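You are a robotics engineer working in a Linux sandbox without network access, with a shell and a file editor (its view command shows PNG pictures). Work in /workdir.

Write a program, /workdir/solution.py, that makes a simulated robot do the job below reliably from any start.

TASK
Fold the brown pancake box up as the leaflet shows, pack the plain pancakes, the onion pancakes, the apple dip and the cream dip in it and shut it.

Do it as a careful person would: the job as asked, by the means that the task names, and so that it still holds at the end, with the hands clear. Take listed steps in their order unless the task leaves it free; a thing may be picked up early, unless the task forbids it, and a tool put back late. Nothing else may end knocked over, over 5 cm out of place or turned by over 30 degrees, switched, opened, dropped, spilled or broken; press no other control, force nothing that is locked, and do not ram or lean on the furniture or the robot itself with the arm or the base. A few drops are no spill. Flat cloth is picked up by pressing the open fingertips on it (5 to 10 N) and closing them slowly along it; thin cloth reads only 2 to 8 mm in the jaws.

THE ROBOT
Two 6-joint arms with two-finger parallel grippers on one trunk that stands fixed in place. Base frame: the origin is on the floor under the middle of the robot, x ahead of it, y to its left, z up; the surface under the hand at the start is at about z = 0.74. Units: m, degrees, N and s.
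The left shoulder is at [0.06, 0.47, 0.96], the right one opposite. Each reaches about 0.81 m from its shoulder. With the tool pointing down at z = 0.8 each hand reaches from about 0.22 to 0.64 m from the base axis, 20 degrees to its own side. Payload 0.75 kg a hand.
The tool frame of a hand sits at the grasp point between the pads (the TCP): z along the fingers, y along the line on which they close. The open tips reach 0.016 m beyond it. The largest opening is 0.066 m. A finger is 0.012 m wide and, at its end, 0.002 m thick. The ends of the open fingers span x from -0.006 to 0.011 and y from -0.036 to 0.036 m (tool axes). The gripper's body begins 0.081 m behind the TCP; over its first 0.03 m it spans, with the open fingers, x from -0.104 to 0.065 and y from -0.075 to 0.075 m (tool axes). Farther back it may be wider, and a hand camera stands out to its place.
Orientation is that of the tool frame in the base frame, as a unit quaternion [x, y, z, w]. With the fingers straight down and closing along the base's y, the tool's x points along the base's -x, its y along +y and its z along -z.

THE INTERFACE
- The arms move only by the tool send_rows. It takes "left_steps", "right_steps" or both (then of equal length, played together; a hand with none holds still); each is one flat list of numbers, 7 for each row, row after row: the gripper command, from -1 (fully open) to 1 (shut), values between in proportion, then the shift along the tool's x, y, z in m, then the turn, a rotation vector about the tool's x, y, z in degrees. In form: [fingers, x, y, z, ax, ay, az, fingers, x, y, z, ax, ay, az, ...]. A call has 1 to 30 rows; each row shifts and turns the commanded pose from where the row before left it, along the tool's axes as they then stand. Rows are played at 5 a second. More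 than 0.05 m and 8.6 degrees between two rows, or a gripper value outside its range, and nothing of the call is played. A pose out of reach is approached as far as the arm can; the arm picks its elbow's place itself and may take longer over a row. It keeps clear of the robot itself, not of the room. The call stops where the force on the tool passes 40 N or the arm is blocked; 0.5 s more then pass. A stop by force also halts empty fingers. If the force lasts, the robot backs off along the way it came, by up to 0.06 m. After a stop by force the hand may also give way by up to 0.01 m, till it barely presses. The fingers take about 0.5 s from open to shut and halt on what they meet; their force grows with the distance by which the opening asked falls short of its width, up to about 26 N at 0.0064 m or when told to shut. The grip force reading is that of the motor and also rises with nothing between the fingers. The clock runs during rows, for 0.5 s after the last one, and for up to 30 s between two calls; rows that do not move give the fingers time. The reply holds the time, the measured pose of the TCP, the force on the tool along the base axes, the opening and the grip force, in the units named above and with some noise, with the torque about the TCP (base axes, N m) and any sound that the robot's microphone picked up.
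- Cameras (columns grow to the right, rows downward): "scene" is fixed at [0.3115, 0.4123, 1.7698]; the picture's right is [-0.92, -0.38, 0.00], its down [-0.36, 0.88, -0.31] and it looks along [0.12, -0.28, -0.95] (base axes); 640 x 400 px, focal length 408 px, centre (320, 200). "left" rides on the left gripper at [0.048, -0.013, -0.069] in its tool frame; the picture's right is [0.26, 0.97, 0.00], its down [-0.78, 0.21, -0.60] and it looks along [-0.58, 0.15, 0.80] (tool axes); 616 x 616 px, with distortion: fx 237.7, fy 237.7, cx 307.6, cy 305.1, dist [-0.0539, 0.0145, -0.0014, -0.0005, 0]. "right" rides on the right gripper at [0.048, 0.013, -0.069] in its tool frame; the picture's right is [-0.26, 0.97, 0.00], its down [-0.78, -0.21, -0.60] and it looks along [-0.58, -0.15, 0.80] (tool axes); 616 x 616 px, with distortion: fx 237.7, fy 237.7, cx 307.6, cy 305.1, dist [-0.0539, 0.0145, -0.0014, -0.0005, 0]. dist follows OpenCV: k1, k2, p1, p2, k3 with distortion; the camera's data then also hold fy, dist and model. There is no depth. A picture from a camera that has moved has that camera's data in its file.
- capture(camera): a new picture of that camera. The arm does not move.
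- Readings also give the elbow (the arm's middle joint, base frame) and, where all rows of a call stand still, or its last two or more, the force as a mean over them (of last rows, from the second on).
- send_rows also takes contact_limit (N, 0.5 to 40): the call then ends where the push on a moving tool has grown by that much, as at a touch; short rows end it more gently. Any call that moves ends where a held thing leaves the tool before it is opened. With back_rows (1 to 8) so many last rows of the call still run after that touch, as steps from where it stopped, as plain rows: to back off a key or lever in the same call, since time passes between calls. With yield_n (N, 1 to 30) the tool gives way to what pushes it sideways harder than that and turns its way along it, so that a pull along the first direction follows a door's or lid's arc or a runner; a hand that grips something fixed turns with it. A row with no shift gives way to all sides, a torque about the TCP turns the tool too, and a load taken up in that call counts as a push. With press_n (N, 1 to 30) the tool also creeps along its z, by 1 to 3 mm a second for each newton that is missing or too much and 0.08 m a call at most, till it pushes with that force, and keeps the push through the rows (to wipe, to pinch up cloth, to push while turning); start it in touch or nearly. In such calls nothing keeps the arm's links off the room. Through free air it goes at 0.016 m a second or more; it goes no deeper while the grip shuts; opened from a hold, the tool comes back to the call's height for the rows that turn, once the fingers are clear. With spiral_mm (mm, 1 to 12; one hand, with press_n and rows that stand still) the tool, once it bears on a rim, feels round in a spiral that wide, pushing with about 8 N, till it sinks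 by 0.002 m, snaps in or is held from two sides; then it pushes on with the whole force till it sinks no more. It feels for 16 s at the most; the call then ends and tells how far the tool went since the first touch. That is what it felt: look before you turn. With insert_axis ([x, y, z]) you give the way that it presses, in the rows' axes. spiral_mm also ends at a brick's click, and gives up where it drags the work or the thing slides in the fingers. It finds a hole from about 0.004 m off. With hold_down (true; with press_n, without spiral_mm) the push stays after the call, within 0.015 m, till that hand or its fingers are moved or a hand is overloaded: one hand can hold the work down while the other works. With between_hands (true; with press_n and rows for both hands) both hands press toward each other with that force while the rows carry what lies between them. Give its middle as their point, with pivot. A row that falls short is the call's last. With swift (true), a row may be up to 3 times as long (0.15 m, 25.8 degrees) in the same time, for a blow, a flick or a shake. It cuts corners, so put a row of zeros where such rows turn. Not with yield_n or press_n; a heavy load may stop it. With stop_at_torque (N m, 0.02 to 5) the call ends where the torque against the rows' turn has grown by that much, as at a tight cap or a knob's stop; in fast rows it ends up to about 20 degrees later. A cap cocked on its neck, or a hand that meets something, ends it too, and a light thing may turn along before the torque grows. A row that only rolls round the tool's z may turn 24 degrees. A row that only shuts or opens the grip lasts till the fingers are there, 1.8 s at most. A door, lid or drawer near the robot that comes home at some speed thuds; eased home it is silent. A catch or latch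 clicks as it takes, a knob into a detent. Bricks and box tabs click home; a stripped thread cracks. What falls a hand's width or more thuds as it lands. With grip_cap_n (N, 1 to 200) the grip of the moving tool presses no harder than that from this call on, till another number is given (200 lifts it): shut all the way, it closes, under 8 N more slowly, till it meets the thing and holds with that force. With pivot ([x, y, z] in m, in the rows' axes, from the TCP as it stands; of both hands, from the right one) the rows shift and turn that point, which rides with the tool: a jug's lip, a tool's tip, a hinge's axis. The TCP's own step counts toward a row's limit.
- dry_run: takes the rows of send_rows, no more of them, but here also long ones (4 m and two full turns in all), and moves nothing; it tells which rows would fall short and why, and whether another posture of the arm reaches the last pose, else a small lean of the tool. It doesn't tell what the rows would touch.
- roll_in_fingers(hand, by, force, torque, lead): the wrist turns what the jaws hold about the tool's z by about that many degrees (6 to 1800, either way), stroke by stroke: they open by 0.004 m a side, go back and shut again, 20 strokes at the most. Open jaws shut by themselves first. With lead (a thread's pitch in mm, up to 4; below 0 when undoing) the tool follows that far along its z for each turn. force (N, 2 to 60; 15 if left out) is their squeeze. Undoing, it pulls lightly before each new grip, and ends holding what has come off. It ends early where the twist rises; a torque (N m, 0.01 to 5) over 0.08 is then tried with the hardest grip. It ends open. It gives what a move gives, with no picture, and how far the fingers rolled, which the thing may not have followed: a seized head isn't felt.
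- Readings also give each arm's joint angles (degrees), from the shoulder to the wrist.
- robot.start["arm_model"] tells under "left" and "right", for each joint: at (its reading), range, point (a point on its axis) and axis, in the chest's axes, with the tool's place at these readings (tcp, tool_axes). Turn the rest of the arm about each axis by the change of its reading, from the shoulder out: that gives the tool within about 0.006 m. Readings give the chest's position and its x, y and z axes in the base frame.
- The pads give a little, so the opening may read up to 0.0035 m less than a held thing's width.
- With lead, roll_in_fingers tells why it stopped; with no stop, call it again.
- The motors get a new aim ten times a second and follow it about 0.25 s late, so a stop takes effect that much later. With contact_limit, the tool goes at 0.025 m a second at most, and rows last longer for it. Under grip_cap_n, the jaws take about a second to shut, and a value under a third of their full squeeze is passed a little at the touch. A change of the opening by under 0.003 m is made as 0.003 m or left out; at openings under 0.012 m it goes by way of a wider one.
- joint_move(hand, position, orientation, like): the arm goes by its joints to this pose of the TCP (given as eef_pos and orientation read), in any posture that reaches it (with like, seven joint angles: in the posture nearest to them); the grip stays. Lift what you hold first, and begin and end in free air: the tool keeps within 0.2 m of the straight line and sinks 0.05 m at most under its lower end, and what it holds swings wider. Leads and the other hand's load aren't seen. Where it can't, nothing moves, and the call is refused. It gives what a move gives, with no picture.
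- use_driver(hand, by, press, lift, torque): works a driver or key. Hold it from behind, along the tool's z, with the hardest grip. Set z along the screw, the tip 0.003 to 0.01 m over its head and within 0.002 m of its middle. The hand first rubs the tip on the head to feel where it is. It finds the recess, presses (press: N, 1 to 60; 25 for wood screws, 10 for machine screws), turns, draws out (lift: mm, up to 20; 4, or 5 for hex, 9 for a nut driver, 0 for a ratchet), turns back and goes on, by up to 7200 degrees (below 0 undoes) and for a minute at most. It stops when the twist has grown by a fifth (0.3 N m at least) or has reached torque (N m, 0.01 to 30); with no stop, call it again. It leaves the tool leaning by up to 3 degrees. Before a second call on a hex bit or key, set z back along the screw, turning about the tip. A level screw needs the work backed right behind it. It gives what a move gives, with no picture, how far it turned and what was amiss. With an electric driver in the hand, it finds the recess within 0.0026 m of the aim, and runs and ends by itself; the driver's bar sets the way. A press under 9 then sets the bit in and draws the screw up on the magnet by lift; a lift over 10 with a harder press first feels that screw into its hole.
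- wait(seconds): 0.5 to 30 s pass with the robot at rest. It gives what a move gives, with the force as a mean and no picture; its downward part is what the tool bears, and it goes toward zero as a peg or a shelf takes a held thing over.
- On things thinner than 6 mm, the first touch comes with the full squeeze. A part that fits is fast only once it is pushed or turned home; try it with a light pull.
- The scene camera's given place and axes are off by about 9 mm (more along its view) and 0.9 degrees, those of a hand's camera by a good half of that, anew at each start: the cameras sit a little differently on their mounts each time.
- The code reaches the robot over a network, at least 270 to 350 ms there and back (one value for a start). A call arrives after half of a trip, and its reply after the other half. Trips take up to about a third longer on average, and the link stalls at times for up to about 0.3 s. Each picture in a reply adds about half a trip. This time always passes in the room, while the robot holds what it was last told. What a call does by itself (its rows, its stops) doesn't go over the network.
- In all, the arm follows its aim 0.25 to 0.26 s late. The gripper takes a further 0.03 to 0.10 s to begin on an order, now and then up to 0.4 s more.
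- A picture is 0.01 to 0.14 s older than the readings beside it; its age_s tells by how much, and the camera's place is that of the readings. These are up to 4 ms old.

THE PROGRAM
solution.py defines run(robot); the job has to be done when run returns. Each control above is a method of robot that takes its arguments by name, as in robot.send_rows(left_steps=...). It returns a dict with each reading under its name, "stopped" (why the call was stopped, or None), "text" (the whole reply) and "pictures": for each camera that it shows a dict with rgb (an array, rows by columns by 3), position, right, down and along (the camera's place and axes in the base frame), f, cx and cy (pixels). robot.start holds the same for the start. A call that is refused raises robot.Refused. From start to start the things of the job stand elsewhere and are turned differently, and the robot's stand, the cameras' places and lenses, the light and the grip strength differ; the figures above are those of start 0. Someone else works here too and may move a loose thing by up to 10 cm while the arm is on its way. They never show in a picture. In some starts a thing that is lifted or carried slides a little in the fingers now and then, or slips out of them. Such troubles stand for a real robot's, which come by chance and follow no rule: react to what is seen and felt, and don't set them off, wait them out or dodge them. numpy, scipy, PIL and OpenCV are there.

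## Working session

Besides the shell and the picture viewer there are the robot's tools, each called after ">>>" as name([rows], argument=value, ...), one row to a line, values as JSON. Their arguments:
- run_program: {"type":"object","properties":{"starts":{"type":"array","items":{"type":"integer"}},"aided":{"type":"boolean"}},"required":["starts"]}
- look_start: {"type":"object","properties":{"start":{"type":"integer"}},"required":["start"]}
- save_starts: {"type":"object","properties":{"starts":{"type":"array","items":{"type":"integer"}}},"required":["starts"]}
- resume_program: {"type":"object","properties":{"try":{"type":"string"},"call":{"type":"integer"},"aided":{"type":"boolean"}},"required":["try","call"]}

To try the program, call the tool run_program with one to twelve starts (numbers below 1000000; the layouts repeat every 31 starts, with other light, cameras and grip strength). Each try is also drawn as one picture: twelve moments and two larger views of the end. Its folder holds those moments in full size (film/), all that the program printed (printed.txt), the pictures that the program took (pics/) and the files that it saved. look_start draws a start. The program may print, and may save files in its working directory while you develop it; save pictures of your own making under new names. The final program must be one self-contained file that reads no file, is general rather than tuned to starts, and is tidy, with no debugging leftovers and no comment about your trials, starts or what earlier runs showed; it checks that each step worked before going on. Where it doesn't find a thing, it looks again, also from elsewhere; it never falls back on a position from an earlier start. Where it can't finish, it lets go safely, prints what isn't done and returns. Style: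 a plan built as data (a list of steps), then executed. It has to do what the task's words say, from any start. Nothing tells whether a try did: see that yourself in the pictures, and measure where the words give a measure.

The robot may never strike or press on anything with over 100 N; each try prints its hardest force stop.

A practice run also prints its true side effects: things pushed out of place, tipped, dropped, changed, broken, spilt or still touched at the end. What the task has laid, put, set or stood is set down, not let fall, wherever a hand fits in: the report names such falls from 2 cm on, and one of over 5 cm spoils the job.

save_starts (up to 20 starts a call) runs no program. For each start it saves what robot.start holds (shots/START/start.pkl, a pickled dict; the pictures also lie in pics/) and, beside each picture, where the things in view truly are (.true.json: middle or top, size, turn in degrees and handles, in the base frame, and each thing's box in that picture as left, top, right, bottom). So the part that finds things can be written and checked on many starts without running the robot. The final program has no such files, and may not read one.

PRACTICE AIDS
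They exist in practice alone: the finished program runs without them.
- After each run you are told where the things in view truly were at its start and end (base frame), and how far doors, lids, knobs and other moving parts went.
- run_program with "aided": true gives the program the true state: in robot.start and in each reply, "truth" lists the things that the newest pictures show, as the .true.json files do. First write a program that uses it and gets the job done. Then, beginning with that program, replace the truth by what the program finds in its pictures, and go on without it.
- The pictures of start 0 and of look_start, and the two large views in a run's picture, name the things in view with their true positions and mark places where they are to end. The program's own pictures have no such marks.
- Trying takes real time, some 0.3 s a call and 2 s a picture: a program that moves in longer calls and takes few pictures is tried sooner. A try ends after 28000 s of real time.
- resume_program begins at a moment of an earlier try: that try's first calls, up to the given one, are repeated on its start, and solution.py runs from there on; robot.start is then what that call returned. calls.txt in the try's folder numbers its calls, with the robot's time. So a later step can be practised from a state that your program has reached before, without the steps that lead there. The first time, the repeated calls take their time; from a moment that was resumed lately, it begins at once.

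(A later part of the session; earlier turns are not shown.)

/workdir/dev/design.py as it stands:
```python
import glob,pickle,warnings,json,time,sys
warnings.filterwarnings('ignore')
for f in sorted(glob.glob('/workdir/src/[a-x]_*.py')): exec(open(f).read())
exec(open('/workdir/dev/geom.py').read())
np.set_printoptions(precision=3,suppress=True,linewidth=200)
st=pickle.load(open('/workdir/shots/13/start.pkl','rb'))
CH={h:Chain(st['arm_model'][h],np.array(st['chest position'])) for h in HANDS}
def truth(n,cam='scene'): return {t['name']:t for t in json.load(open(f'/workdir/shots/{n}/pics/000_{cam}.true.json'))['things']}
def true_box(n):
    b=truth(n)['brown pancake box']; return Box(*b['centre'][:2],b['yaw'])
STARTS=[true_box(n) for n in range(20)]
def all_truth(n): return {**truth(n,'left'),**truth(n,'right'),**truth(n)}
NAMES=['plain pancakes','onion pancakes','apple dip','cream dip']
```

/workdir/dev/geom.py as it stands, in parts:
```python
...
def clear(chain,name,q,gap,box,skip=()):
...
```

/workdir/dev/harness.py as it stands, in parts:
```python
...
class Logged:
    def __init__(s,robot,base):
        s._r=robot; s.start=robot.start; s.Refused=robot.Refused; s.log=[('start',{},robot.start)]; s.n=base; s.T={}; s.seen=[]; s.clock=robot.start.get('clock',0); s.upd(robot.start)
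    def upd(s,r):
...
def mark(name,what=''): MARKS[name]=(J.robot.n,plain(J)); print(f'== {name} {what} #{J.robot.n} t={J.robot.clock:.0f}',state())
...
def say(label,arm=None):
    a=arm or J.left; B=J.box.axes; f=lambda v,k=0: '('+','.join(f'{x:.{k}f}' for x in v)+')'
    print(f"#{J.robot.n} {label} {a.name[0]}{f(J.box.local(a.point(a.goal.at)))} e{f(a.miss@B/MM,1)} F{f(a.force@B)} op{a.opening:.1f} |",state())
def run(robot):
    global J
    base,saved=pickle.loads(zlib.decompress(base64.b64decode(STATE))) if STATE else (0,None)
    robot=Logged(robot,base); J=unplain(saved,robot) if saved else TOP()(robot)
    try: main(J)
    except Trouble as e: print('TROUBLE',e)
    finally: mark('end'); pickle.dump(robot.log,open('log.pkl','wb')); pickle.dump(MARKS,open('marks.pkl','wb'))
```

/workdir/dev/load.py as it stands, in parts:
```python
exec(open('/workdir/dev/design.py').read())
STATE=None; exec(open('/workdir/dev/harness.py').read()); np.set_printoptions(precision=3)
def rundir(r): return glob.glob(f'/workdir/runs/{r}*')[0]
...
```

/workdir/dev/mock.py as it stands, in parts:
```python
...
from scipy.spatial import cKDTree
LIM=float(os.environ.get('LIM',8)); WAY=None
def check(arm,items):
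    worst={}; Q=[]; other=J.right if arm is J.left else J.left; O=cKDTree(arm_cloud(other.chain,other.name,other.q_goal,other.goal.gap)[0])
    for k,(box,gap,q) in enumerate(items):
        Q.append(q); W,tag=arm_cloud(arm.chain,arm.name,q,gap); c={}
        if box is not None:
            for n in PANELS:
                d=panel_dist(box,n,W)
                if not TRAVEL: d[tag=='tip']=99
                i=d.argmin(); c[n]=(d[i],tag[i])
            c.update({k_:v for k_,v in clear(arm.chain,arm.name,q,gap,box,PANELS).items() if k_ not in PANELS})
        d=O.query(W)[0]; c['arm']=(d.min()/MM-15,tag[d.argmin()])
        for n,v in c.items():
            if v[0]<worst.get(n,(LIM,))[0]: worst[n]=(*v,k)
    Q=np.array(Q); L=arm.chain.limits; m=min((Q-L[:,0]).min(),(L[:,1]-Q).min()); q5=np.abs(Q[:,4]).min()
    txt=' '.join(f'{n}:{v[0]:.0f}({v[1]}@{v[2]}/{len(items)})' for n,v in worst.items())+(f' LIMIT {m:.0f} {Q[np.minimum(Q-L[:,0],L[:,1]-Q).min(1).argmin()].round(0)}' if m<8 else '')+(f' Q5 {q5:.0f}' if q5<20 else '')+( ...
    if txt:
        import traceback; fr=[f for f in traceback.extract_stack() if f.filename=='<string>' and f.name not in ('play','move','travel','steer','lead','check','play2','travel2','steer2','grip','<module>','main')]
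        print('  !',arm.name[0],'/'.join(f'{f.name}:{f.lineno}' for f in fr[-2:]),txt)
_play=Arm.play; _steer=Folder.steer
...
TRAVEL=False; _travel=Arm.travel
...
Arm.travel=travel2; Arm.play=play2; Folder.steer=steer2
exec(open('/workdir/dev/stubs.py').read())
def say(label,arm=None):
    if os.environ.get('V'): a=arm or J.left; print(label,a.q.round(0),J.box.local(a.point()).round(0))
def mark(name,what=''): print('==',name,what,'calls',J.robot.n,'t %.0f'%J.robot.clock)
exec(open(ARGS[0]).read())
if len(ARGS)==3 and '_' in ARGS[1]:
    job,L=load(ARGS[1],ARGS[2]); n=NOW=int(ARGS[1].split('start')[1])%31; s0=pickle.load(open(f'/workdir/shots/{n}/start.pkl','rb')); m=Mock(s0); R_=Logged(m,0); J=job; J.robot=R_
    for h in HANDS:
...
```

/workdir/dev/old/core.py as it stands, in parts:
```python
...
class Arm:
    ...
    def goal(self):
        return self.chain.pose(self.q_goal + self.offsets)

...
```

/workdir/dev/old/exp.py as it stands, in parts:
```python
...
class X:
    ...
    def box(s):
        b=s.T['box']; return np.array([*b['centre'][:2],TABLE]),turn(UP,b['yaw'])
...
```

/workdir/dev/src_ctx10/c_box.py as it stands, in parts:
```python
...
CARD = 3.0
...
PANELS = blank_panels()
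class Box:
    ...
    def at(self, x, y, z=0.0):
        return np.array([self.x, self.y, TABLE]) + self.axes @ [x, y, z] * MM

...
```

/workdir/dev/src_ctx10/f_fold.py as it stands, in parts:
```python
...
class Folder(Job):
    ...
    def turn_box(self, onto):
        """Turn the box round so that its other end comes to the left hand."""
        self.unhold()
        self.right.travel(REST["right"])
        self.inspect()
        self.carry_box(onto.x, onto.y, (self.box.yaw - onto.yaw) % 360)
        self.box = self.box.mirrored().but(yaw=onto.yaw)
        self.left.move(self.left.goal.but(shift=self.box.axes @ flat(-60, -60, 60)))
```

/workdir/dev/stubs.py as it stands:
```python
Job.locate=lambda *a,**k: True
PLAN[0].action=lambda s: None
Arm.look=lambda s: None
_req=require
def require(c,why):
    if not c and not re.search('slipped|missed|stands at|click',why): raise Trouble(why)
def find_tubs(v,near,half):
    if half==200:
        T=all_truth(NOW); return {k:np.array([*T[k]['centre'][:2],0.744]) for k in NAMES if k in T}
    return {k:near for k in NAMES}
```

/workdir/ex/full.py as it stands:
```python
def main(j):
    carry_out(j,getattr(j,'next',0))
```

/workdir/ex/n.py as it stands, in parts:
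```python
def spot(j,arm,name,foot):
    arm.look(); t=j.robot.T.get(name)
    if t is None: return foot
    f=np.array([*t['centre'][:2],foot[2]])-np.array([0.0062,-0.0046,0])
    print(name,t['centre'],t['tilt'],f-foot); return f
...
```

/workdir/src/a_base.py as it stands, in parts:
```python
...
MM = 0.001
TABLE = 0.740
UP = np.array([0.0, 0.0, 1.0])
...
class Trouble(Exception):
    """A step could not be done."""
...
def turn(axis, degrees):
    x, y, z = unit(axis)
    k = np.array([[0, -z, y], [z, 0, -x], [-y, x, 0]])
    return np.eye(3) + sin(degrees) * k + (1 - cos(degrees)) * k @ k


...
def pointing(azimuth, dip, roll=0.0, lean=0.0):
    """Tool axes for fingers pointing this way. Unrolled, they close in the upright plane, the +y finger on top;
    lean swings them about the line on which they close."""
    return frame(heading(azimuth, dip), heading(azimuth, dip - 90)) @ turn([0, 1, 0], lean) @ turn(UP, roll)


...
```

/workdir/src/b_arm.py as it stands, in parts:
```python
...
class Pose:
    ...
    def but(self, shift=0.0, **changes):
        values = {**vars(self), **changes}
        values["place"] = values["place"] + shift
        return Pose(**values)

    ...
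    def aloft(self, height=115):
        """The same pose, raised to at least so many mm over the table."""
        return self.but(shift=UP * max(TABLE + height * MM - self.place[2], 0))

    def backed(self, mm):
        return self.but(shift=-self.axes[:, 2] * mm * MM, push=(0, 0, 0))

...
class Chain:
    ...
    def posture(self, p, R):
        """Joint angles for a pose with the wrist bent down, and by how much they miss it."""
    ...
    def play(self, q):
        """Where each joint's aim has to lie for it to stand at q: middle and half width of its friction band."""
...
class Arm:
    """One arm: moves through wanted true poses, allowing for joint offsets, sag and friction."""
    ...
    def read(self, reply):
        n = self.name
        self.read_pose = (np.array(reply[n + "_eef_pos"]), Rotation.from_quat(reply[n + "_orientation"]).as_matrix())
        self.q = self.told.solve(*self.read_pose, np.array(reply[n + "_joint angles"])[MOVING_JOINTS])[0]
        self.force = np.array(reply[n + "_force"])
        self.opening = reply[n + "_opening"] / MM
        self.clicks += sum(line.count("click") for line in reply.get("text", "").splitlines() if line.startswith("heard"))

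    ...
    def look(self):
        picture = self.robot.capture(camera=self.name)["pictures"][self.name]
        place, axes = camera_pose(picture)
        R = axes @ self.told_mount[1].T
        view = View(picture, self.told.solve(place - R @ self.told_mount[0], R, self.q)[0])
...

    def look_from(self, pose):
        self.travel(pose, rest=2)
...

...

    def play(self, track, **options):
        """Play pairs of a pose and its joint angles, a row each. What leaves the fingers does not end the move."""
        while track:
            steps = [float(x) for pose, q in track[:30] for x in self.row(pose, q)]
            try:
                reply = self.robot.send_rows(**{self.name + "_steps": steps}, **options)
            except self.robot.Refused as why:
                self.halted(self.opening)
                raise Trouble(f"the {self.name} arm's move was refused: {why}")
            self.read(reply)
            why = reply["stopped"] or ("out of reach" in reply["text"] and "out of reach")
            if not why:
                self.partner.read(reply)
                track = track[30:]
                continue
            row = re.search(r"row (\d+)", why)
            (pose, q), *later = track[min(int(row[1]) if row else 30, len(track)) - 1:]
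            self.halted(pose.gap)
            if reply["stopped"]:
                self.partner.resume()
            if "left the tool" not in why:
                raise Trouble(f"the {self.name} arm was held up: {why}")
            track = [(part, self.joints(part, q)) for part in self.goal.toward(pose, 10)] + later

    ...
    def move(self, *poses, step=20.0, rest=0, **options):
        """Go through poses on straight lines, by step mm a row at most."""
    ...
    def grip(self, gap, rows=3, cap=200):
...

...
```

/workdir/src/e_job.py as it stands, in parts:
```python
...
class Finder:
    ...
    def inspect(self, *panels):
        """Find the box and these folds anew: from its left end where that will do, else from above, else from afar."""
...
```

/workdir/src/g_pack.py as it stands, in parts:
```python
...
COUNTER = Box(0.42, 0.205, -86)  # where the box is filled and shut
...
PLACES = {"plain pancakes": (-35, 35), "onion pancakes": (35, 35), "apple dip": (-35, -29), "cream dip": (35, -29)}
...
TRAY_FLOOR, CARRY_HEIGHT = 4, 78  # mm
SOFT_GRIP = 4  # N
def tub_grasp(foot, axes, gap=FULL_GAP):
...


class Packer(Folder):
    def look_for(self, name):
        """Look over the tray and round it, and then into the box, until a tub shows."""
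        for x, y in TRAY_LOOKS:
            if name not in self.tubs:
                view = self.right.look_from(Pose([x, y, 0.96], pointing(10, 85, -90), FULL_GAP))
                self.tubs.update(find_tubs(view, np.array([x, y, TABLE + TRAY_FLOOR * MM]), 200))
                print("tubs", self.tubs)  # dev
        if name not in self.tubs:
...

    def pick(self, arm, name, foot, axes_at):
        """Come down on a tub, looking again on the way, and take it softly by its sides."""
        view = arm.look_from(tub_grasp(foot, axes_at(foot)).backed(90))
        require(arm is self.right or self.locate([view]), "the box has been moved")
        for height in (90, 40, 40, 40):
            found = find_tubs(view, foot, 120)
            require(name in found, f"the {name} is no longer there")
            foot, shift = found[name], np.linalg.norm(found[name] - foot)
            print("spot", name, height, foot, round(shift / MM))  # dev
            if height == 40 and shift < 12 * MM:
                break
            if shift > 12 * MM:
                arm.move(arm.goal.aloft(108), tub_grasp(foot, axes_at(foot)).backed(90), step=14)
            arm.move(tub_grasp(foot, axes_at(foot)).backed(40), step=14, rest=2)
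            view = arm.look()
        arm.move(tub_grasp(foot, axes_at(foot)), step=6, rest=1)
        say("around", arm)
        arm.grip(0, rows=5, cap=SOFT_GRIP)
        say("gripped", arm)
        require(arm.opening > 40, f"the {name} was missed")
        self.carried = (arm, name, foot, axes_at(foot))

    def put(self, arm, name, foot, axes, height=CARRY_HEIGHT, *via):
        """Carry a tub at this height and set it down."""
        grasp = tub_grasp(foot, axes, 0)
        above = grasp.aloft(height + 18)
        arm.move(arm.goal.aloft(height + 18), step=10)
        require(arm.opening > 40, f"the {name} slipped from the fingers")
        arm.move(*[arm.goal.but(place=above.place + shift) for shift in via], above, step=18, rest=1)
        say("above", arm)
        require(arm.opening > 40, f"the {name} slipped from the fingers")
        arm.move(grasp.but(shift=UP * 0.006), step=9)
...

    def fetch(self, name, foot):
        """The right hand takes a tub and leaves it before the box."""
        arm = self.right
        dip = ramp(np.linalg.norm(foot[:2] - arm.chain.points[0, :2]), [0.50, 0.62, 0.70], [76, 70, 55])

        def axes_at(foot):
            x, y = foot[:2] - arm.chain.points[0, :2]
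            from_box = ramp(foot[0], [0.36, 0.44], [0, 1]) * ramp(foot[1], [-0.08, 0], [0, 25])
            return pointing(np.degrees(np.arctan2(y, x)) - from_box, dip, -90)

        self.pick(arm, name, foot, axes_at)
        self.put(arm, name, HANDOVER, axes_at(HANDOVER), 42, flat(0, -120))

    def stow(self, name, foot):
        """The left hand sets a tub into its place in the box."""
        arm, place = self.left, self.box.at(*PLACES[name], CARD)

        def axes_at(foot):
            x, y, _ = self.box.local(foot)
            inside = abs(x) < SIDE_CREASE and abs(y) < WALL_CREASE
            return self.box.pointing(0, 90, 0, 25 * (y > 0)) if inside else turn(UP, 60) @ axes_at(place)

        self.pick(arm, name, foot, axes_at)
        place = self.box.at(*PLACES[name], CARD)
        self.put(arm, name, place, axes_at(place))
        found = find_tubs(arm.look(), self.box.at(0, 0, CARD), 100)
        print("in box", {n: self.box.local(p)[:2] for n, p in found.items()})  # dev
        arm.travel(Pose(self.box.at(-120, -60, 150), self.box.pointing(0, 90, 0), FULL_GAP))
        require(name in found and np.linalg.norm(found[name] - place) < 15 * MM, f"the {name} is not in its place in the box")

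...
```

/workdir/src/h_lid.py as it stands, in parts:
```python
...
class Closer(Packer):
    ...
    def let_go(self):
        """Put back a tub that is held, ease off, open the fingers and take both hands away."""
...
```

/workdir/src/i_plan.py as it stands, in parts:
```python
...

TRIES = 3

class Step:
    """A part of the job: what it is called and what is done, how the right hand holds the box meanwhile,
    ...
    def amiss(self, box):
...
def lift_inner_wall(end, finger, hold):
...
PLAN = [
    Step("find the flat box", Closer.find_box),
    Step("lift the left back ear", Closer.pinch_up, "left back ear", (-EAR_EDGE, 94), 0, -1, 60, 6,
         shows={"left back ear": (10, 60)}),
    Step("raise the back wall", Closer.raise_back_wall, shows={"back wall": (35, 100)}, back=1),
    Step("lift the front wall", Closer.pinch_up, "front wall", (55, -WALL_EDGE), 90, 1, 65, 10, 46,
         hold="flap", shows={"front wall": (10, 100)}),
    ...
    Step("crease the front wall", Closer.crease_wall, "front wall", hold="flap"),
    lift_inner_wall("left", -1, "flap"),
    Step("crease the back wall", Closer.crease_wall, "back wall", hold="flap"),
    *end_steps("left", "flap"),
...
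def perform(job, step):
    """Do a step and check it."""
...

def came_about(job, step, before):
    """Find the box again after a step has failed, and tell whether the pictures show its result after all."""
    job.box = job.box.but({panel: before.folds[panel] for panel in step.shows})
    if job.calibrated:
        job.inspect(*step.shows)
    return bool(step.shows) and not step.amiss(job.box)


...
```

```bash
cd /workdir; python3 - <<'E'
def sub(f,a,b):
    s=open(f).read(); assert s.count(a)==1,(f,a,s.count(a)); open(f,'w').write(s.replace(a,b))
def between(f,a,b,new):
    s=open(f).read(); i=s.index(a); j=s.index(b,i) if b else len(s); open(f,'w').write(s[:i]+new+s[j:])
f='src/b_arm.py'
sub(f,'''    def play(self, track, **options):
        """Play pairs of a pose and its joint angles, a row each. What leaves the fingers does not end the move."""''','''    def play(self, track, laden=False, **options):
        """Play pairs of a pose and its joint angles, a row each. Unless the hand is laden, the move goes on
        where something leaves the fingers."""''')
sub(f,'if "left the tool" not in why:','if laden or "left the tool" not in why:')
f='src/g_pack.py'
between(f,'    def pick(','    def fetch(','''    def pick(self, arm, name, foot, axes_at):
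        """Come down on a tub, looking twice on the way, and take it softly by its sides."""
        first = spot(arm.look_from(tub_grasp(foot, axes_at(foot)).backed(90)), name, foot)
        grasp = tub_grasp(first, axes_at(first))
        arm.move(grasp.backed(90), grasp.backed(40), step=14, rest=2)
        foot = spot(arm.look(), name, first)
        require(np.linalg.norm(foot - first) < 12 * MM, f"the {name} has been moved")
        arm.move(tub_grasp(foot, axes_at(foot)), step=6, rest=1)
        say("around", arm)
        arm.grip(0, rows=5, cap=SOFT_GRIP)
        say("gripped", arm)
        require(arm.opening > 40, f"the {name} was missed")
        self.carried = (arm, name, foot, axes_at(foot))

    def put(self, arm, name, foot, axes, height=CARRY_HEIGHT, *via):
        """Carry a tub at this height and set it down."""
        grasp = tub_grasp(foot, axes, 0)
        up, above = arm.goal.aloft(height + 18), grasp.aloft(height + 18)
        for poses, step in [([up], 10), ([up.but(place=above.place + shift) for shift in via] + [above], 18),
                            ([grasp.but(shift=UP * 0.024)], 9)]:
            arm.move(*poses, step=step, rest=1, laden=True)
            say("carry", arm)
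            require(arm.opening > 40, f"the {name} slipped from the fingers")
        arm.move(grasp.but(shift=UP * 0.008), grasp.but(shift=-UP * 0.001), step=3, rest=1, laden=True)
        say("down", arm)
        arm.grip(61.5)
        self.carried = None
        arm.move(arm.goal.backed(90), step=12, rest=1)
        say("off", arm)

''')
sub(f,'''class Packer''','''def spot(view, name, near):
    found = find_tubs(view, near, 120)
    require(name in found, f"the {name} is no longer there")
    print("spot", name, found[name], round(np.linalg.norm(found[name] - near) / MM))  # dev
    return found[name]


class Packer''')
sub(f,'''        arm, place = self.left, self.box.at(*PLACES[name], CARD)

''','''        self.inspect()
        arm, place = self.left, self.box.at(*PLACES[name], CARD)

''')
sub(f,'''        place = self.box.at(*PLACES[name], CARD)
        self.put''','''        self.put''')
f='src/i_plan.py'
sub(f,'TRIES = 3','TRIES = 4')
between(f,'def came_about',None,'''def achieve(job, step):
    """Try a step. Where it fails, let go and find the box again. Tell whether its result has come about."""
    before = job.box
    try:
        perform(job, step)
        return True
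    except (Trouble, job.robot.Refused) as trouble:
        print(f"Could not {step.what}: {trouble}.")
    job.let_go()
    job.box = job.box.but({panel: before.folds[panel] for panel in step.shows})
    if job.calibrated:
        job.inspect(*step.shows)
    return bool(step.shows) and not step.amiss(job.box)


def run(robot):
    job, index, failures = Closer(robot), 0, Counter()
    job, index = resumed(job)  # dev
    try:
        while index < len(PLAN):
            job.next = index; mark(f"{index}" + "'" * sum(failures.values()), PLAN[index].what)  # dev
            if achieve(job, PLAN[index]):
                index += 1
            else:
                failures[index] += 1
                require(failures[index] < TRIES, f"{TRIES} tries to {PLAN[index].what} have failed")
                index -= PLAN[index].back
        print("The box is folded, packed and shut.")
    except Trouble as trouble:
        job.let_go()
        print(f"Stopped, since {trouble}. Not done: {'; '.join(step.what for step in PLAN[index:])}.")
''')
open('ex/full.py','w').write('''def main(j): final_run(j.robot)
''')
sub('dev/harness.py','def run(robot):','''final_run=run
def resumed(job): return J,getattr(J,'next',0)
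def run(robot):''')
sub('dev/harness.py',"        s._r=robot; s.start=robot.start;","        s._r=robot; s.start=robot.start;")
open('dev/stubs.py','w').write('''Finder.locate=lambda *a,**k: True
def search(v,box,*a): return box,1
def _found(s): s.calibrated=True
PLAN[0].action=_found
Arm.look=lambda s: None
_req=require
def require(c,why):
    if not c and not re.search('slipped|missed|stands at|click',why): raise Trouble(why)
def find_tubs(v,near,half):
    if half==200:
        T=all_truth(NOW); return {k:np.array([*T[k]['centre'][:2],0.744]) for k in NAMES if k in T}
    if half==100: return {k:J.box.at(*PLACES[k],CARD) for k in NAMES}
    return {k:near for k in NAMES}
''')
open('ex/part.py','w').write('''def main(j):
    import os
    for i in range(int(os.environ.get('N',len(PLAN)))):
        mark(f'{i}',PLAN[i].what)
        if os.environ.get('RETRY') and i>0: j.let_go(); j.inspect(*PLAN[i].shows)
        perform(j,PLAN[i])
''')
E
sed -i 's/\[a-x\]_/[a-y]_/' dev/design.py; grep -n "PLAN\|i_plan" dev/design.py; LIM=14 python3 dev/mock.py ex/part.py 13 2>&1 | cut -c1-230
```

```text
start 13
== 0 find the flat box calls 2 t 0
== 1 lift the left back ear calls 2 t 0
== 2 raise the back wall calls 14 t 28
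  ! l perform:77/raise_back_wall:97 table:5(finger@11/12)
  ! l perform:77/raise_back_wall:99 left back ear:6(finger@0/4) table:6(rail@0/4)
  ! l perform:77/raise_back_wall:105 left back ear:7(finger@17/18) table:8(rail@2/18)
  ! l perform:77/raise_back_wall:107 left back ear:9(finger@0/3) table:8(rail@0/3)
  ! l perform:77/raise_back_wall:108 left back ear:10(finger@0/1) table:5(rail@0/1)
  ! l perform:77/raise_back_wall:109 left back ear:7(finger@0/3) table:5(rail@0/3)
  ! l perform:77/raise_back_wall:112 left back ear:9(finger@0/3) table:14(rail@0/3)
  ! l perform:77/raise_back_wall:112 left back ear:9(finger@3/4) left wing:13(cam@3/4)
  ! l perform:77/raise_back_wall:112 left back ear:9(finger@1/5) left wing:6(cam@4/5)
  ! l perform:77/raise_back_wall:112 left back ear:9(finger@0/5) left wing:6(cam@1/5)
  ! l perform:77/raise_back_wall:114 left back ear:9(finger@11/12) left wing:6(cam@0/12)
  ! l perform:77/raise_back_wall:116 left back ear:8(finger@17/34) left wing:6(cam@24/34) left inner:14(rail@17/34)
  ! l perform:77/raise_back_wall:119 left back ear:10(finger@0/3) left wing:11(cam@0/3)
== 3 lift the front wall calls 35 t 82
== 4 raise the front wall calls 45 t 112
== 5 crease the front wall calls 55 t 149
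== 6 lift the left inner wall calls 85 t 265
  ! l perform:77/pinch_up:74 left front ear:0(cam@12/13) front wall:5(cam@12/13)
  ! l perform:77/pinch_up:77 front wall:11(cam@0/7) left front ear:3(cam@0/7)
== 7 crease the back wall calls 95 t 291
  ! l crease_wall:192/push_wall:176 left wing:13(finger@15/19)
  ! l push_wall:180/stroke:147 left wing:10(finger@12/20)
  ! l crease_wall:192/push_wall:176 left wing:8(finger@20/24) lid:10(finger@20/24) left back ear:13(finger@20/24)
  ! l push_wall:180/stroke:147 lid:13(finger@0/20) left back ear:13(finger@0/20) left wing:10(finger@12/20)
  ! l crease_wall:192/push_wall:176 left wing:6(finger@21/25) left back ear:9(finger@21/25) lid:8(finger@21/25)
  ! l push_wall:180/stroke:147 lid:11(finger@0/20) left back ear:11(finger@0/20) left wing:9(finger@0/20)
== 8 swing in the left back ear calls 123 t 396
  ! l swing_ear:224/approach:48 left wing:5(rail@13/14) left back ear:6(finger@13/14)
  ! l swing_ear:226/stroke:147 left wing:2(rail@5/45) left back ear:11(finger@9/45) left inner:10(rail@26/45) left front ear:11(d405@43/45) front wall:8(d405@44/45)
  ! l perform:77/swing_ear:227 front wall:8(d405@0/3) left front ear:14(d405@0/3)
  ! l swing_ear:229/stroke:147 front wall:8(d405@0/23) left front ear:11(d405@2/23) left inner:11(rail@22/23)
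== 9 swing in the left front ear calls 130 t 423
  ! l swing_ear:224/approach:48 left front ear:13(finger@7/8)
  ! l swing_ear:226/stroke:147 left front ear:4(finger@44/45) left back ear:3(finger@40/45) left wing:12(cam@36/45) front wall:6(finger@44/45)
  ! l perform:77/swing_ear:227 front wall:6(finger@0/3) left front ear:4(finger@0/3) left back ear:11(finger@0/3)
  ! l swing_ear:229/stroke:147 front wall:6(finger@0/23) left front ear:4(finger@0/23) left back ear:3(finger@5/23) left wing:12(cam@10/23)
== 10 square the left back ear calls 139 t 454
  ! l perform:77/square_ear:240 left front ear:13(finger@0/4)
== 11 square the left front ear calls 146 t 472
  ! l perform:77/square_ear:240 left front ear:11(finger@0/4)
== 12 stand the long walls upright for the left end calls 152 t 481
== 13 raise the left outer wall calls 152 t 481
  ! l perform:77/raise_side:261 left front ear:10(finger@17/19)
  ! l perform:77/raise_side:263 left front ear:4(finger@7/10)
  ! l perform:77/raise_side:266 left front ear:5(finger@0/19)
== 14 roll the left inner wall down calls 159 t 509
  ! l perform:77/roll_side:280 left rim:7(finger@16/17) left inner:4(finger@16/17) left outer:12(finger@16/17)
  ! l perform:77/roll_side:281 left outer:13(finger@0/17) left rim:7(finger@0/17) left inner:0(finger@2/17) left wing:12(d405@15/17) lid:11(d405@16/17)
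  ! l perform:77/roll_side:283 lid:10(d405@3/4) left inner:0(finger@0/4) left wing:13(d405@0/4) left front ear:11(finger@3/4) front wall:14(finger@3/4)
  ! l perform:77/roll_side:285 lid:10(d405@0/4) left front ear:10(finger@2/4) left inner:0(finger@0/4) left wing:12(d405@3/4)
  ! l perform:77/roll_side:287 lid:10(d405@0/3) left front ear:6(finger@0/3) left inner:0(finger@0/3) left wing:12(d405@0/3)
  ! l perform:77/roll_side:289 lid:10(d405@0/3) left front ear:6(finger@0/3) left inner:0(finger@0/3) left wing:12(d405@0/3)
  ! l perform:77/roll_side:290 lid:10(d405@0/12) left front ear:1(finger@8/12) left inner:0(finger@0/12) left wing:11(d405@9/12)
  ! l perform:77/roll_side:292 lid:11(d405@0/3) left outer:7(finger@0/3) left rim:4(finger@0/3) left inner:0(finger@0/3) left wing:11(d405@0/3)
  ! l roll_side:293/retreat:52 lid:14(d405@0/7) left inner:0(finger@0/7) left wing:14(d405@0/7)
== 15 press the left tabs home calls 169 t 532
  ! l perform:77/press_side:300 left inner:6(tip@12/13)
  ! l perform:77/press_side:301 left inner:4(finger@4/5)
  ! l perform:77/press_side:303 left inner:0(finger@2/11)
  ! l perform:77/press_side:305 left inner:0(finger@0/6)
  ! l perform:77/press_side:303 left inner:0(finger@0/10)
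  ! l perform:77/press_side:305 left inner:0(finger@0/7)
  ! l perform:77/press_side:308 left inner:8(finger@0/5)
== 16 turn the box round calls 177 t 552
  ! l move_box:337/carry_box:319 tuck:12(d405@13/15)
  ! l move_box:337/carry_box:320 tuck:10(d405@4/5) lid:4(d405@4/5) left wing:4(d405@4/5)
  ! l move_box:337/carry_box:321 lid:4(d405@0/3) tuck:10(d405@0/3) left outer:11(finger@0/3) left rim:10(finger@0/3) left inner:11(finger@0/3) left wing:4(d405@0/3)
  ! l move_box:337/carry_box:324 lid:4(d405@0/1) tuck:8(d405@0/1) left wing:4(d405@0/1)
  ! l move_box:337/carry_box:325 lid:4(d405@37/45) tuck:8(d405@37/45) left wing:4(d405@38/45)
  ! l move_box:337/carry_box:327 lid:4(d405@1/3) tuck:9(d405@0/3) left rim:10(finger@1/3) left wing:4(d405@1/3) left outer:11(finger@1/3) left inner:11(finger@1/3)
  ! l move_box:337/carry_box:328 lid:4(d405@0/3) tuck:10(d405@0/3) left wing:4(d405@0/3)
  ! l move_box:337/carry_box:329 lid:6(d405@0/5) tuck:10(d405@0/5) left wing:6(d405@0/5)
== 17 lift the right inner wall calls 195 t 604
  ! r perform:75/hold:130 right wing:13(rail@4/5) LIMIT 6 [45. 64. 46. 60. 50. 92.]
  ! r perform:75/hold:132 right wing:13(rail@3/11) LIMIT 5 [45. 65. 45. 61. 50. 92.]
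  ! l perform:77/pinch_up:74 front wall:7(finger@12/13) left front ear:8(finger@12/13) tuck:10(forearm@12/13)
  ! l perform:77/pinch_up:77 front wall:8(rail@0/7) left front ear:10(rail@0/7)
  ! l perform:77/pinch_up:80 front wall:13(rail@0/3) left front ear:13(finger@0/3)
  ! l perform:77/pinch_up:81 left front ear:14(finger@1/8)
== 18 swing in the right back ear calls 208 t 639
  ! l swing_ear:224/approach:48 left wing:8(finger@13/14) left back ear:6(finger@13/14)
  ! l swing_ear:226/stroke:147 left wing:7(cam@44/45) left back ear:11(finger@8/45) left inner:8(rail@26/45) left front ear:9(d405@38/45) front wall:8(d405@44/45) lid:12(cam@44/45)
  ! l perform:77/swing_ear:227 front wall:8(d405@0/3) lid:12(cam@0/3) left front ear:13(d405@0/3) left back ear:14(finger@0/3) left wing:7(cam@0/3)
  ! l swing_ear:229/stroke:147 front wall:8(d405@0/23) lid:12(cam@0/23) left front ear:9(d405@8/23) left back ear:14(finger@0/23) left wing:7(cam@0/23) left inner:9(rail@22/23)
== 19 swing in the right front ear calls 215 t 666
  ! l swing_ear:224/approach:48 left front ear:13(finger@7/8)
  ! l swing_ear:226/stroke:147 left front ear:2(finger@44/45) left wing:10(cam@33/45) left back ear:1(finger@39/45) front wall:4(finger@44/45)
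  ! l perform:77/swing_ear:227 front wall:4(finger@0/3) left front ear:2(finger@0/3) left back ear:11(finger@0/3)
  ! l swing_ear:229/stroke:147 front wall:4(finger@0/23) left front ear:2(finger@0/23) left back ear:1(finger@6/23) left wing:10(cam@15/23)
== 20 square the right back ear calls 224 t 696
  ! l perform:77/square_ear:239 lid:9(cam@4/6) left wing:9(cam@4/6)
  ! l perform:77/square_ear:240 lid:9(cam@0/4) left front ear:14(finger@0/4) left wing:9(cam@0/4)
  ! l perform:77/square_ear:243 lid:9(cam@0/3) left wing:9(cam@0/3)
  ! l perform:77/square_ear:244 lid:12(cam@0/5) left wing:12(cam@0/5)
== 21 square the right front ear calls 230 t 708
  ! l perform:77/square_ear:240 left front ear:12(finger@0/4)
== 22 stand the long walls upright for the right end calls 236 t 718
== 23 raise the right outer wall calls 236 t 718
  ! l perform:77/raise_side:261 left front ear:10(finger@17/19)
  ! l perform:77/raise_side:263 left front ear:5(finger@7/10)
  ! l perform:77/raise_side:266 left front ear:5(finger@0/19)
== 24 roll the right inner wall down calls 243 t 742
  ! l perform:77/roll_side:280 left rim:7(finger@16/17) left inner:3(finger@16/17) left outer:11(finger@16/17)
  ! l perform:77/roll_side:281 left outer:12(finger@0/17) left rim:6(finger@0/17) left inner:0(finger@2/17)
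  ! l perform:77/roll_side:283 front wall:7(finger@3/4) left inner:0(finger@0/4) left front ear:11(finger@3/4)
  ! l perform:77/roll_side:285 front wall:8(finger@0/4) left front ear:10(finger@2/4) left inner:0(finger@0/4)
  ! l perform:77/roll_side:287 front wall:12(finger@0/3) left front ear:6(finger@0/3) left inner:0(finger@0/3)
  ! l perform:77/roll_side:289 front wall:12(finger@0/3) left front ear:6(finger@0/3) left inner:0(finger@0/3)
  ! l perform:77/roll_side:290 front wall:12(finger@9/12) left front ear:1(finger@8/12) left inner:0(finger@0/12)
  ! l perform:77/roll_side:292 front wall:12(finger@0/3) left outer:7(finger@0/3) left rim:4(finger@0/3) left inner:0(finger@0/3)
  ! l roll_side:293/retreat:52 left inner:0(finger@0/7)
== 25 press the right tabs home calls 253 t 765
  ! l perform:77/press_side:300 left inner:2(tip@7/13) tuck:9(rail@12/13)
  ! l perform:77/press_side:301 lid:9(rail@4/5) tuck:9(rail@0/5) left wing:9(rail@4/5) left inner:4(finger@4/5)
  ! l perform:77/press_side:303 lid:9(rail@2/11) tuck:11(rail@0/11) left inner:0(finger@2/11) left wing:9(rail@2/11)
  ! l perform:77/press_side:305 lid:9(rail@0/6) tuck:14(rail@0/6) left inner:0(finger@0/6) left wing:9(rail@0/6)
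  ! l perform:77/press_side:303 lid:9(rail@0/10) tuck:14(rail@0/10) left inner:0(finger@0/10) left wing:9(rail@0/10)
  ! l perform:77/press_side:305 lid:9(rail@0/7) tuck:14(rail@0/7) left inner:0(finger@0/7) left wing:9(rail@0/7)
  ! l perform:77/press_side:308 lid:9(rail@0/5) tuck:9(rail@3/5) left inner:8(finger@0/5) left wing:9(rail@0/5)
== 26 turn the box back calls 261 t 784
  ! r perform:71/unhold:138 right wing:12(rail@0/9) LIMIT 5 [45. 65. 45. 61. 50. 92.]
  ! l move_box:337/carry_box:321 left outer:11(finger@0/3) left rim:9(finger@0/3) left inner:11(finger@0/3)
  ! l move_box:337/carry_box:327 left outer:11(finger@1/3) left rim:9(finger@1/3) left inner:11(finger@1/3)
  ! l end_views:82/look_from:183 tuck:10(d405@24/41)
== 27 pack the plain pancakes calls 279 t 837
tubs {'plain pancakes': array([ 0.478, -0.209,  0.744]), 'onion pancakes': array([ 0.578, -0.133,  0.744]), 'apple dip': array([ 0.483, -0.127,  0.744]), 'cream dip': array([ 0.573, -0.215,  0.744])}
spot plain pancakes [ 0.478 -0.209  0.744] 0
spot plain pancakes [ 0.478 -0.209  0.744] 0
  ! r fetch:79/put:61  LIMIT 6 [69. 64. 42. -0. 60. -0.]
  ! r fetch:79/put:63  LIMIT 6 [69. 64. 42. -0. 60. -0.]
  ! l pick:40/look_from:183 left wing:11(d405@10/33) lid:14(d405@12/33) tuck:10(d405@12/33)
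spot plain pancakes [0.285 0.12  0.74 ] 0
  ! l stow:91/pick:42 guard:11(rail@4/7)
spot plain pancakes [0.285 0.12  0.74 ] 0
  ! l stow:91/pick:45 guard:7(rail@0/8)
  ! l stow:91/pick:47 guard:9(rail@0/5)
  ! l stow:92/put:58 guard:9(rail@0/9)
  ! l stow:92/put:58 lid:8(cam@11/13) tuck:13(cam@11/13)
  ! l stow:92/put:58 lid:8(cam@5/7)
  ! l stow:92/put:61 lid:8(cam@8/10)
  ! l stow:92/put:63 lid:8(cam@0/3) left front ear:7(finger@0/3) left back ear:12(finger@0/3) left outer:9(finger@0/3) left rim:3(finger@0/3) left inner:2(finger@0/3)
  ! l stow:92/put:65 lid:13(cam@0/9) left front ear:12(finger@0/9) left outer:9(finger@0/9) left rim:4(finger@0/9) left inner:3(finger@0/9)
in box {'plain pancakes': array([-35.,  35.]), 'onion pancakes': array([35., 35.]), 'apple dip': array([-35., -29.]), 'cream dip': array([ 35., -29.])}
== 28 pack the onion pancakes calls 305 t 901
spot onion pancakes [ 0.578 -0.133  0.744] 0
spot onion pancakes [ 0.578 -0.133  0.744] 0
  ! l pick:40/look_from:183 left wing:11(d405@10/33) lid:14(d405@12/33) tuck:10(d405@12/33)
spot onion pancakes [0.285 0.12  0.74 ] 0
  ! l stow:91/pick:42 guard:11(rail@4/7)
spot onion pancakes [0.285 0.12  0.74 ] 0
  ! l stow:91/pick:45 guard:7(rail@0/8)
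  ! l stow:91/pick:47 guard:9(rail@0/5)
  ! l stow:92/put:58 guard:9(rail@0/9)
  ! l stow:92/put:58 lid:8(cam@10/12) tuck:13(cam@10/12)
  ! l stow:92/put:58 lid:8(cam@5/7)
  ! l stow:92/put:61 lid:8(cam@8/10)
  ! l stow:92/put:63 lid:8(cam@0/3) right front ear:7(finger@0/3) right back ear:12(finger@0/3) right outer:9(finger@0/3) right rim:3(finger@0/3) right inner:2(finger@0/3)
  ! l stow:92/put:65 lid:13(cam@0/9) right front ear:12(finger@0/9) right outer:9(finger@0/9) right rim:4(finger@0/9) right inner:3(finger@0/9)
in box {'plain pancakes': array([-35.,  35.]), 'onion pancakes': array([35., 35.]), 'apple dip': array([-35., -29.]), 'cream dip': array([ 35., -29.])}
== 29 pack the apple dip calls 331 t 972
spot apple dip [ 0.483 -0.127  0.744] 0
spot apple dip [ 0.483 -0.127  0.744] 0
spot apple dip [0.285 0.12  0.74 ] 0
spot apple dip [0.285 0.12  0.74 ] 0
  ! l stow:91/pick:45 front wall:9(finger@6/8)
  ! l stow:92/put:61 front wall:12(finger@8/10)
  ! l stow:92/put:63 front wall:12(finger@0/3) left front ear:10(finger@0/3) left outer:12(finger@0/3) left rim:7(finger@0/3) left inner:6(finger@0/3)
  ! l stow:92/put:65 left rim:11(finger@0/9) left inner:10(finger@0/9)
in box {'plain pancakes': array([-35.,  35.]), 'onion pancakes': array([35., 35.]), 'apple dip': array([-35., -29.]), 'cream dip': array([ 35., -29.])}
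== 30 pack the cream dip calls 357 t 1041
spot cream dip [ 0.573 -0.215  0.744] 0
spot cream dip [ 0.573 -0.215  0.744] 0
spot cream dip [0.285 0.12  0.74 ] 0
spot cream dip [0.285 0.12  0.74 ] 0
  ! l stow:91/pick:45 front wall:9(finger@6/8)
  ! l stow:92/put:61 front wall:12(finger@8/10)
  ! l stow:92/put:63 front wall:12(finger@0/3) right front ear:10(finger@0/3) right outer:12(finger@0/3) right rim:7(finger@0/3) right inner:6(finger@0/3)
  ! l stow:92/put:65 right rim:11(finger@0/9) right inner:10(finger@0/9)
in box {'plain pancakes': array([-35.,  35.]), 'onion pancakes': array([35., 35.]), 'apple dip': array([-35., -29.]), 'cream dip': array([ 35., -29.])}
== 31 bend the lid's end flap calls 383 t 1112
  ! r perform:75/hold:130 right wing:13(rail@4/5)
  ! r perform:75/hold:132 right wing:13(rail@3/11)
  ! l perform:77/bend_tuck:13 tuck:6(finger@0/3)
  ! l perform:77/bend_tuck:16 tuck:6(finger@31/32)
  ! l perform:77/bend_tuck:18 tuck:6(finger@0/13)
  ! l perform:77/bend_tuck:21 tuck:8(finger@0/3)
== 32 bend the lid's left wing calls 399 t 1159
  ! l swing_wing:43/stroke:147 lid:1(finger@9/10) left wing:1(finger@9/10)
  ! l swing_wing:45/stroke:147 lid:1(finger@0/23) left wing:1(finger@0/23)
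== 33 bend the lid's right wing calls 413 t 1201
  ! r perform:71/unhold:138 right wing:13(rail@0/9)
  ! r swing_wing:43/stroke:147 lid:1(finger@9/10) left wing:1(finger@9/10) Q5 19
  ! r swing_wing:45/stroke:147 lid:1(finger@0/23) left wing:1(finger@0/23) Q5 19
== 34 lower the lid calls 436 t 1268
  ! l lower_lid:85/stroke:147 tuck:3(finger@0/17)
== 35 shut the lid calls 449 t 1310
== 36 take the hands away calls 465 t 1347
== end  calls 470 t 1358
```

```bash
cd /workdir; python3 - <<'E'
def sub(f,a,b):
    s=open(f).read(); assert s.count(a)==1,(f,a,s.count(a)); open(f,'w').write(s.replace(a,b))
sub('dev/mock.py',"    if txt:\n","    if txt and (not os.environ.get('T') or TRAVEL or 'guard' in txt or 'LIMIT' in txt):\n")
sub('dev/mock.py',"def mark(name,what=''): print(","def mark(name,what=''):\n  global STEP\n  STEP=name\n  if not os.environ.get('T'): print(")
sub('dev/mock.py',"print('  !',arm.name[0],","print('  !',STEP,arm.name[0],")
sub('dev/mock.py',"LIM=float(","STEP=''; LIM=float(")
sub('src/i_plan.py','''    lift_inner_wall("left", -1, "flap"),
''','')
sub('src/i_plan.py','''    Step("lift the front wall"''','''    lift_inner_wall("left", -1, "flap"),
    Step("lift the front wall"''')
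E
cat dev/geom.py | head -60
cat > /tmp/t.py <<'E'
exec(open('/workdir/dev/design.py').read())
F={n:(90 if any(w in n for w in ('wall','ear','outer','rim','inner')) else 0) for n in PANELS}
box=COUNTER.but(F); ch=CH['left']
for H in [(0.285,0.12),(0.292,0.12)]:
  for lean in (25,0):
    for rot in (0,20,40,60,75,90,110,130,-30,-60,-90):
        ax=turn(UP,rot)@box.pointing(0,90,0,lean); p=tub_grasp(np.array([*H,TABLE]),ax); q,m=ch.posture(p.tcp,p.axes)
        c=clear(ch,'left',q,66,box,PANELS)
        print(H,lean,rot,'miss%.3f'%m,q.round(0),{k:int(v[0]) for k,v in c.items() if v[0]<30 and k!='table'})
E
python3 /tmp/t.py | cut -c1-200
```

```text
# offline clearance checks (exec after the sources)
def hand_cloud(name,gap):
    P=[];tag=[]
    for s in (-1,1):
        for z in np.r_[np.arange(16,-50,-4.),-50,-65,-80]:
            k=min(1,(16-z)/66); x0,x1=-2.5-26.5*k,7.5+21.5*k; yi=gap/2+4*k; yo=gap/2+1.5+25.5*k
            for x in np.linspace(x0,x1,3+int(k*4)):
                for y in (yi,yo): P.append((x,s*y,z)); tag.append('tip' if z>-25 else 'finger')
    def block(x,y,z,t):
        for a in sweep(*x,13):
            for b in sweep(*y,13):
                for c in sweep(*z,14): P.append((a,b,c)); tag.append(t)
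    block((-25,25),(-75,75),(-108,-81),'rail'); cy=-13 if name=='left' else 13
    block((40,65),(cy-15,cy+15),(-95,-68),'cam'); block((-104,-60),(-25,25),(-150,-100),'d405'); block((-30,30),(-30,30),(-215,-120),'body')
    return np.array(P)*MM,np.array(tag)
_cl={}
def arm_cloud(chain,name,q,gap):
    k=(name,round(gap/2)*2)
    if k not in _cl: _cl[k]=hand_cloud(name,k[1])
    P,tag=_cl[k]; p,R,pts,ax=chain.links(q); W=P@R.T+p
    u=ax[4]; v=np.cross(ax[3],u)
    F=np.array([pts[4]+(pts[2]-pts[4])*t+0.03*(a*u+b*v) for t in np.linspace(0,1,14) for a,b in ((1,0),(-1,0),(0,1),(0,-1))])
    return np.vstack([W,F]),np.r_[tag,['forearm']*len(F)]
def panel_dist(box,name,W):
    R,t=box.placing(name); L=(W-t)@R/MM; poly=np.array(PANELS[name][3],float); a=poly; b=np.roll(poly,-1,0); e=b-a
    ok=(e**2).sum(1)>1e-9; a,b,e=a[ok],b[ok],e[ok]
    d=L[:,None,:2]-a; tt=np.clip((d*e).sum(2)/(e**2).sum(1),0,1); dist=np.linalg.norm(d-tt[...,None]*e,axis=2).min(1)
    y=L[:,None,1]; cr=((a[:,1]>y)!=(b[:,1]>y))&(L[:,None,0]<a[:,0]+(y-a[:,1])*e[:,0]/np.where(e[:,1]==0,1e-9,e[:,1]))
    dist[cr.sum(1)%2==1]=0
    return np.hypot(dist,np.maximum(np.abs(L[:,2]-1.5)-1.5,0))
def clear(chain,name,q,gap,box,skip=()):
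    W,tag=arm_cloud(chain,name,q,gap); out={}
    for n in PANELS:
        d=panel_dist(box,n,W); d[(tag=='tip')&(n in skip)]=999; i=d.argmin(); out[n]=(d[i],tag[i])
    z=np.where(tag=='tip',9,W[:,2]); i=z.argmin(); out['table']=((z[i]-TABLE)/MM,tag[i])
    g=np.maximum(W[:,0]-0.177,W[:,2]-0.85); i=g.argmin(); out['guard']=(g[i]/MM,tag[i])
    e=np.where(W[:,1]<0.48,0.62+(W[:,2]-TABLE)*0.35-W[:,0],9); i=e.argmin(); out['easel']=(e[i]/MM,tag[i])
    out['shoulder']=((np.linalg.norm(chain.links(q)[2][4,:2]-chain.points[0,:2])-0.16)/MM,'wrist')
    return out
def show(chain,name,poses,boxes,bend=1,skip=(),lim=12,labels=None,quiet=False):
    q=None; worst=999; lines=[]; Q=[]
    for i,(p,b) in enumerate(zip(poses,boxes)):
        q,m=chain.posture(p.tcp,p.axes) if q is None else chain.solve(p.tcp,p.axes,q); Q.append(q)
        c=clear(chain,name,q,p.gap,b,skip) if not quiet else {}
        lines.append(f"{labels[i] if labels is not None else i:>5.0f} q {q.round(0).astype(int)} {'MISS %.3f'%m if m>.002 else ''} "+' '.join(f'{k}:{v[0]:.0f}({v[1]})' for k,v in c.items() if v[0]<lim))
        if m>.002: worst=-99
    Q=np.array(Q); margin=min(worst,(Q-chain.limits[:,0]).min(),(chain.limits[:,1]-Q).min(),np.abs(Q[:,4]).min(),Q[:,2].min()-20)
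    if not quiet: print('\n'.join(lines))
    return margin
(0.285, 0.12) 25 0 miss0.000 [ 69.  31. 113. -43.  36. -71.] {'guard': -34}
(0.285, 0.12) 25 20 miss0.000 [ 70.  35. 105. -35.  47. -61.] {'guard': -31}
(0.285, 0.12) 25 40 miss0.000 [ 69.  38.  97. -28.  58. -50.] {'guard': -18}
(0.285, 0.12) 25 60 miss0.000 [ 67.  42.  90. -21.  67. -38.] {'front wall': 21, 'right front ear': 23, 'right outer': 22, 'right rim': 25, 'right inner': 25, 'guard': 8}
(0.285, 0.12) 25 75 miss0.000 [ 65.  44.  85. -15.  72. -29.] {'front wall': 16, 'right front ear': 19, 'right outer': 18, 'right rim': 21, 'right inner': 21, 'guard': 20}
(0.285, 0.12) 25 90 miss0.000 [ 62.  46.  81. -10.  76. -19.] {'front wall': 11, 'right front ear': 12, 'right outer': 12, 'right rim': 14, 'right inner': 15}
(0.285, 0.12) 25 110 miss0.000 [59. 47. 78. -3. 79. -6.] {'front wall': 0, 'right front ear': 1, 'right outer': 0, 'right rim': 4, 'right inner': 3}
(0.285, 0.12) 25 130 miss0.000 [55. 47. 79.  4. 79.  8.] {'front wall': 0, 'right front ear': 9, 'right outer': 8, 'right rim': 9, 'right inner': 9}
(0.285, 0.12) 25 -30 miss0.000 [ 65.  27. 122. -55.  19. -90.] {'guard': -29}
(0.285, 0.12) 25 -60 miss0.000 [  58.   25.  126.  -10.    4. -169.] {'front wall': 21, 'guard': 0}
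(0.285, 0.12) 25 -90 miss0.000 [ 50.  27. 123.  56.  17.  92.] {'front wall': 10, 'right front ear': 27, 'right outer': 29, 'right rim': 27, 'right inner': 26, 'guard': 28}
(0.285, 0.12) 0 0 miss0.000 [  58.   32.  105.   -0.   43. -118.] {'front wall': 29, 'guard': 14}
(0.285, 0.12) 0 20 miss0.000 [ 58.  32. 105.  -0.  43. -98.] {'guard': 14}
(0.285, 0.12) 0 40 miss0.000 [ 58.  32. 104.  -0.  43. -78.] {'front wall': 15, 'right front ear': 16, 'right outer': 15, 'right rim': 17, 'right inner': 19, 'guard': 14}
(0.285, 0.12) 0 60 miss0.000 [ 58.  32. 104.  -0.  44. -58.] {'front wall': 9, 'right front ear': 17, 'right outer': 17, 'right rim': 17, 'right inner': 17, 'guard': 28}
(0.285, 0.12) 0 75 miss0.000 [ 58.  32. 104.  -0.  44. -43.] {'front wall': 9, 'right front ear': 18, 'right outer': 18, 'right rim': 19, 'right inner': 19, 'guard': 29}
(0.285, 0.12) 0 90 miss0.000 [ 57.  33. 104.  -0.  44. -29.] {'front wall': 13, 'right front ear': 15, 'right outer': 14, 'right rim': 16, 'right inner': 17}
(0.285, 0.12) 0 110 miss0.000 [ 57.  33. 104.  -0.  44.  -9.] {'front wall': 7, 'right front ear': 18, 'right outer': 20, 'right rim': 16, 'right inner': 15}
(0.285, 0.12) 0 130 miss0.000 [ 57.  33. 104.   0.  44.  11.] {'front wall': 8}
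(0.285, 0.12) 0 -30 miss0.000 [  57.   32.  105.   -0.   43. -149.] {'front wall': 19, 'right rim': 28, 'guard': 14}
(0.285, 0.12) 0 -60 miss0.013 [  57.   32.  105.   -0.   43. -175.] {'front wall': 9, 'guard': 23}
(0.285, 0.12) 0 -90 miss0.000 [ 57.  32. 105.   0.  43. 151.] {'front wall': 13, 'right front ear': 15, 'right outer': 14, 'right rim': 16, 'right inner': 17}
(0.292, 0.12) 25 0 miss0.000 [ 68.  31. 112. -43.  36. -73.] {'guard': -29}
(0.292, 0.12) 25 20 miss0.000 [ 69.  35. 105. -35.  47. -62.] {'guard': -29}
(0.292, 0.12) 25 40 miss0.000 [ 68.  39.  97. -28.  58. -51.] {'guard': -11}
(0.292, 0.12) 25 60 miss0.000 [ 66.  42.  89. -21.  67. -39.] {'front wall': 14, 'right front ear': 16, 'right outer': 15, 'right rim': 18, 'right inner': 19, 'guard': 15}
(0.292, 0.12) 25 75 miss0.000 [ 64.  45.  84. -16.  72. -30.] {'front wall': 10, 'right front ear': 12, 'right outer': 12, 'right rim': 14, 'right inner': 14, 'guard': 27}
(0.292, 0.12) 25 90 miss0.000 [ 62.  47.  80. -10.  77. -20.] {'front wall': 5, 'right front ear': 7, 'right outer': 5, 'right rim': 7, 'right inner': 9}
(0.292, 0.12) 25 110 miss0.000 [58. 48. 77. -3. 80. -7.] {'front wall': 0, 'right front ear': 0, 'right outer': 0, 'right rim': 3, 'right inner': 0}
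(0.292, 0.12) 25 130 miss0.000 [55. 48. 77.  4. 80.  7.] {'front wall': 0, 'right front ear': 6, 'right outer': 6, 'right rim': 3, 'right inner': 4}
(0.292, 0.12) 25 -30 miss0.000 [ 64.  27. 121. -54.  19. -92.] {'guard': -27}
(0.292, 0.12) 25 -60 miss0.005 [  57.   26.  125.   -3.    4. -175.] {'front wall': 14, 'guard': 4}
(0.292, 0.12) 25 -90 miss0.000 [ 49.  27. 122.  55.  18.  93.] {'front wall': 3, 'right front ear': 23, 'right outer': 25, 'right rim': 22, 'right inner': 21}
(0.292, 0.12) 0 0 miss0.000 [  57.   33.  104.   -0.   44. -119.] {'front wall': 28, 'guard': 14}
(0.292, 0.12) 0 20 miss0.000 [ 57.  33. 104.  -0.  44. -99.] {'front wall': 27, 'right front ear': 29, 'right outer': 27, 'guard': 14}
(0.292, 0.12) 0 40 miss0.000 [ 57.  33. 103.  -0.  44. -79.] {'front wall': 9, 'right front ear': 10, 'right outer': 9, 'right rim': 11, 'right inner': 13, 'guard': 21}
(0.292, 0.12) 0 60 miss0.000 [ 57.  33. 103.  -0.  44. -59.] {'front wall': 2, 'right front ear': 11, 'right outer': 12, 'right rim': 11, 'right inner': 11}
(0.292, 0.12) 0 75 miss0.000 [ 57.  33. 103.  -0.  44. -44.] {'front wall': 2, 'right front ear': 12, 'right outer': 11, 'right rim': 13, 'right inner': 13}
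(0.292, 0.12) 0 90 miss0.000 [ 57.  33. 103.  -0.  44. -29.] {'front wall': 6, 'right front ear': 8, 'right outer': 7, 'right rim': 10, 'right inner': 10}
(0.292, 0.12) 0 110 miss0.000 [ 57.  33. 103.  -0.  44. -10.] {'front wall': 1, 'right front ear': 16, 'right outer': 18, 'right rim': 13, 'right inner': 12}
(0.292, 0.12) 0 130 miss0.000 [ 56.  33. 103.   0.  44.  10.] {'front wall': 2, 'right front ear': 29, 'right rim': 28, 'right inner': 28}
(0.292, 0.12) 0 -30 miss0.000 [  57.   32.  104.   -0.   43. -149.] {'front wall': 13, 'right outer': 28, 'right rim': 26, 'right inner': 28, 'guard': 14}
(0.292, 0.12) 0 -60 miss0.016 [  56.   32.  104.   -0.   43. -175.] {'front wall': 3, 'right outer': 28, 'right rim': 28, 'guard': 29}
(0.292, 0.12) 0 -90 miss0.000 [ 56.  32. 104.   0.  44. 150.] {'front wall': 6, 'right front ear': 8, 'right outer': 7, 'right rim': 10, 'right inner': 10}
```

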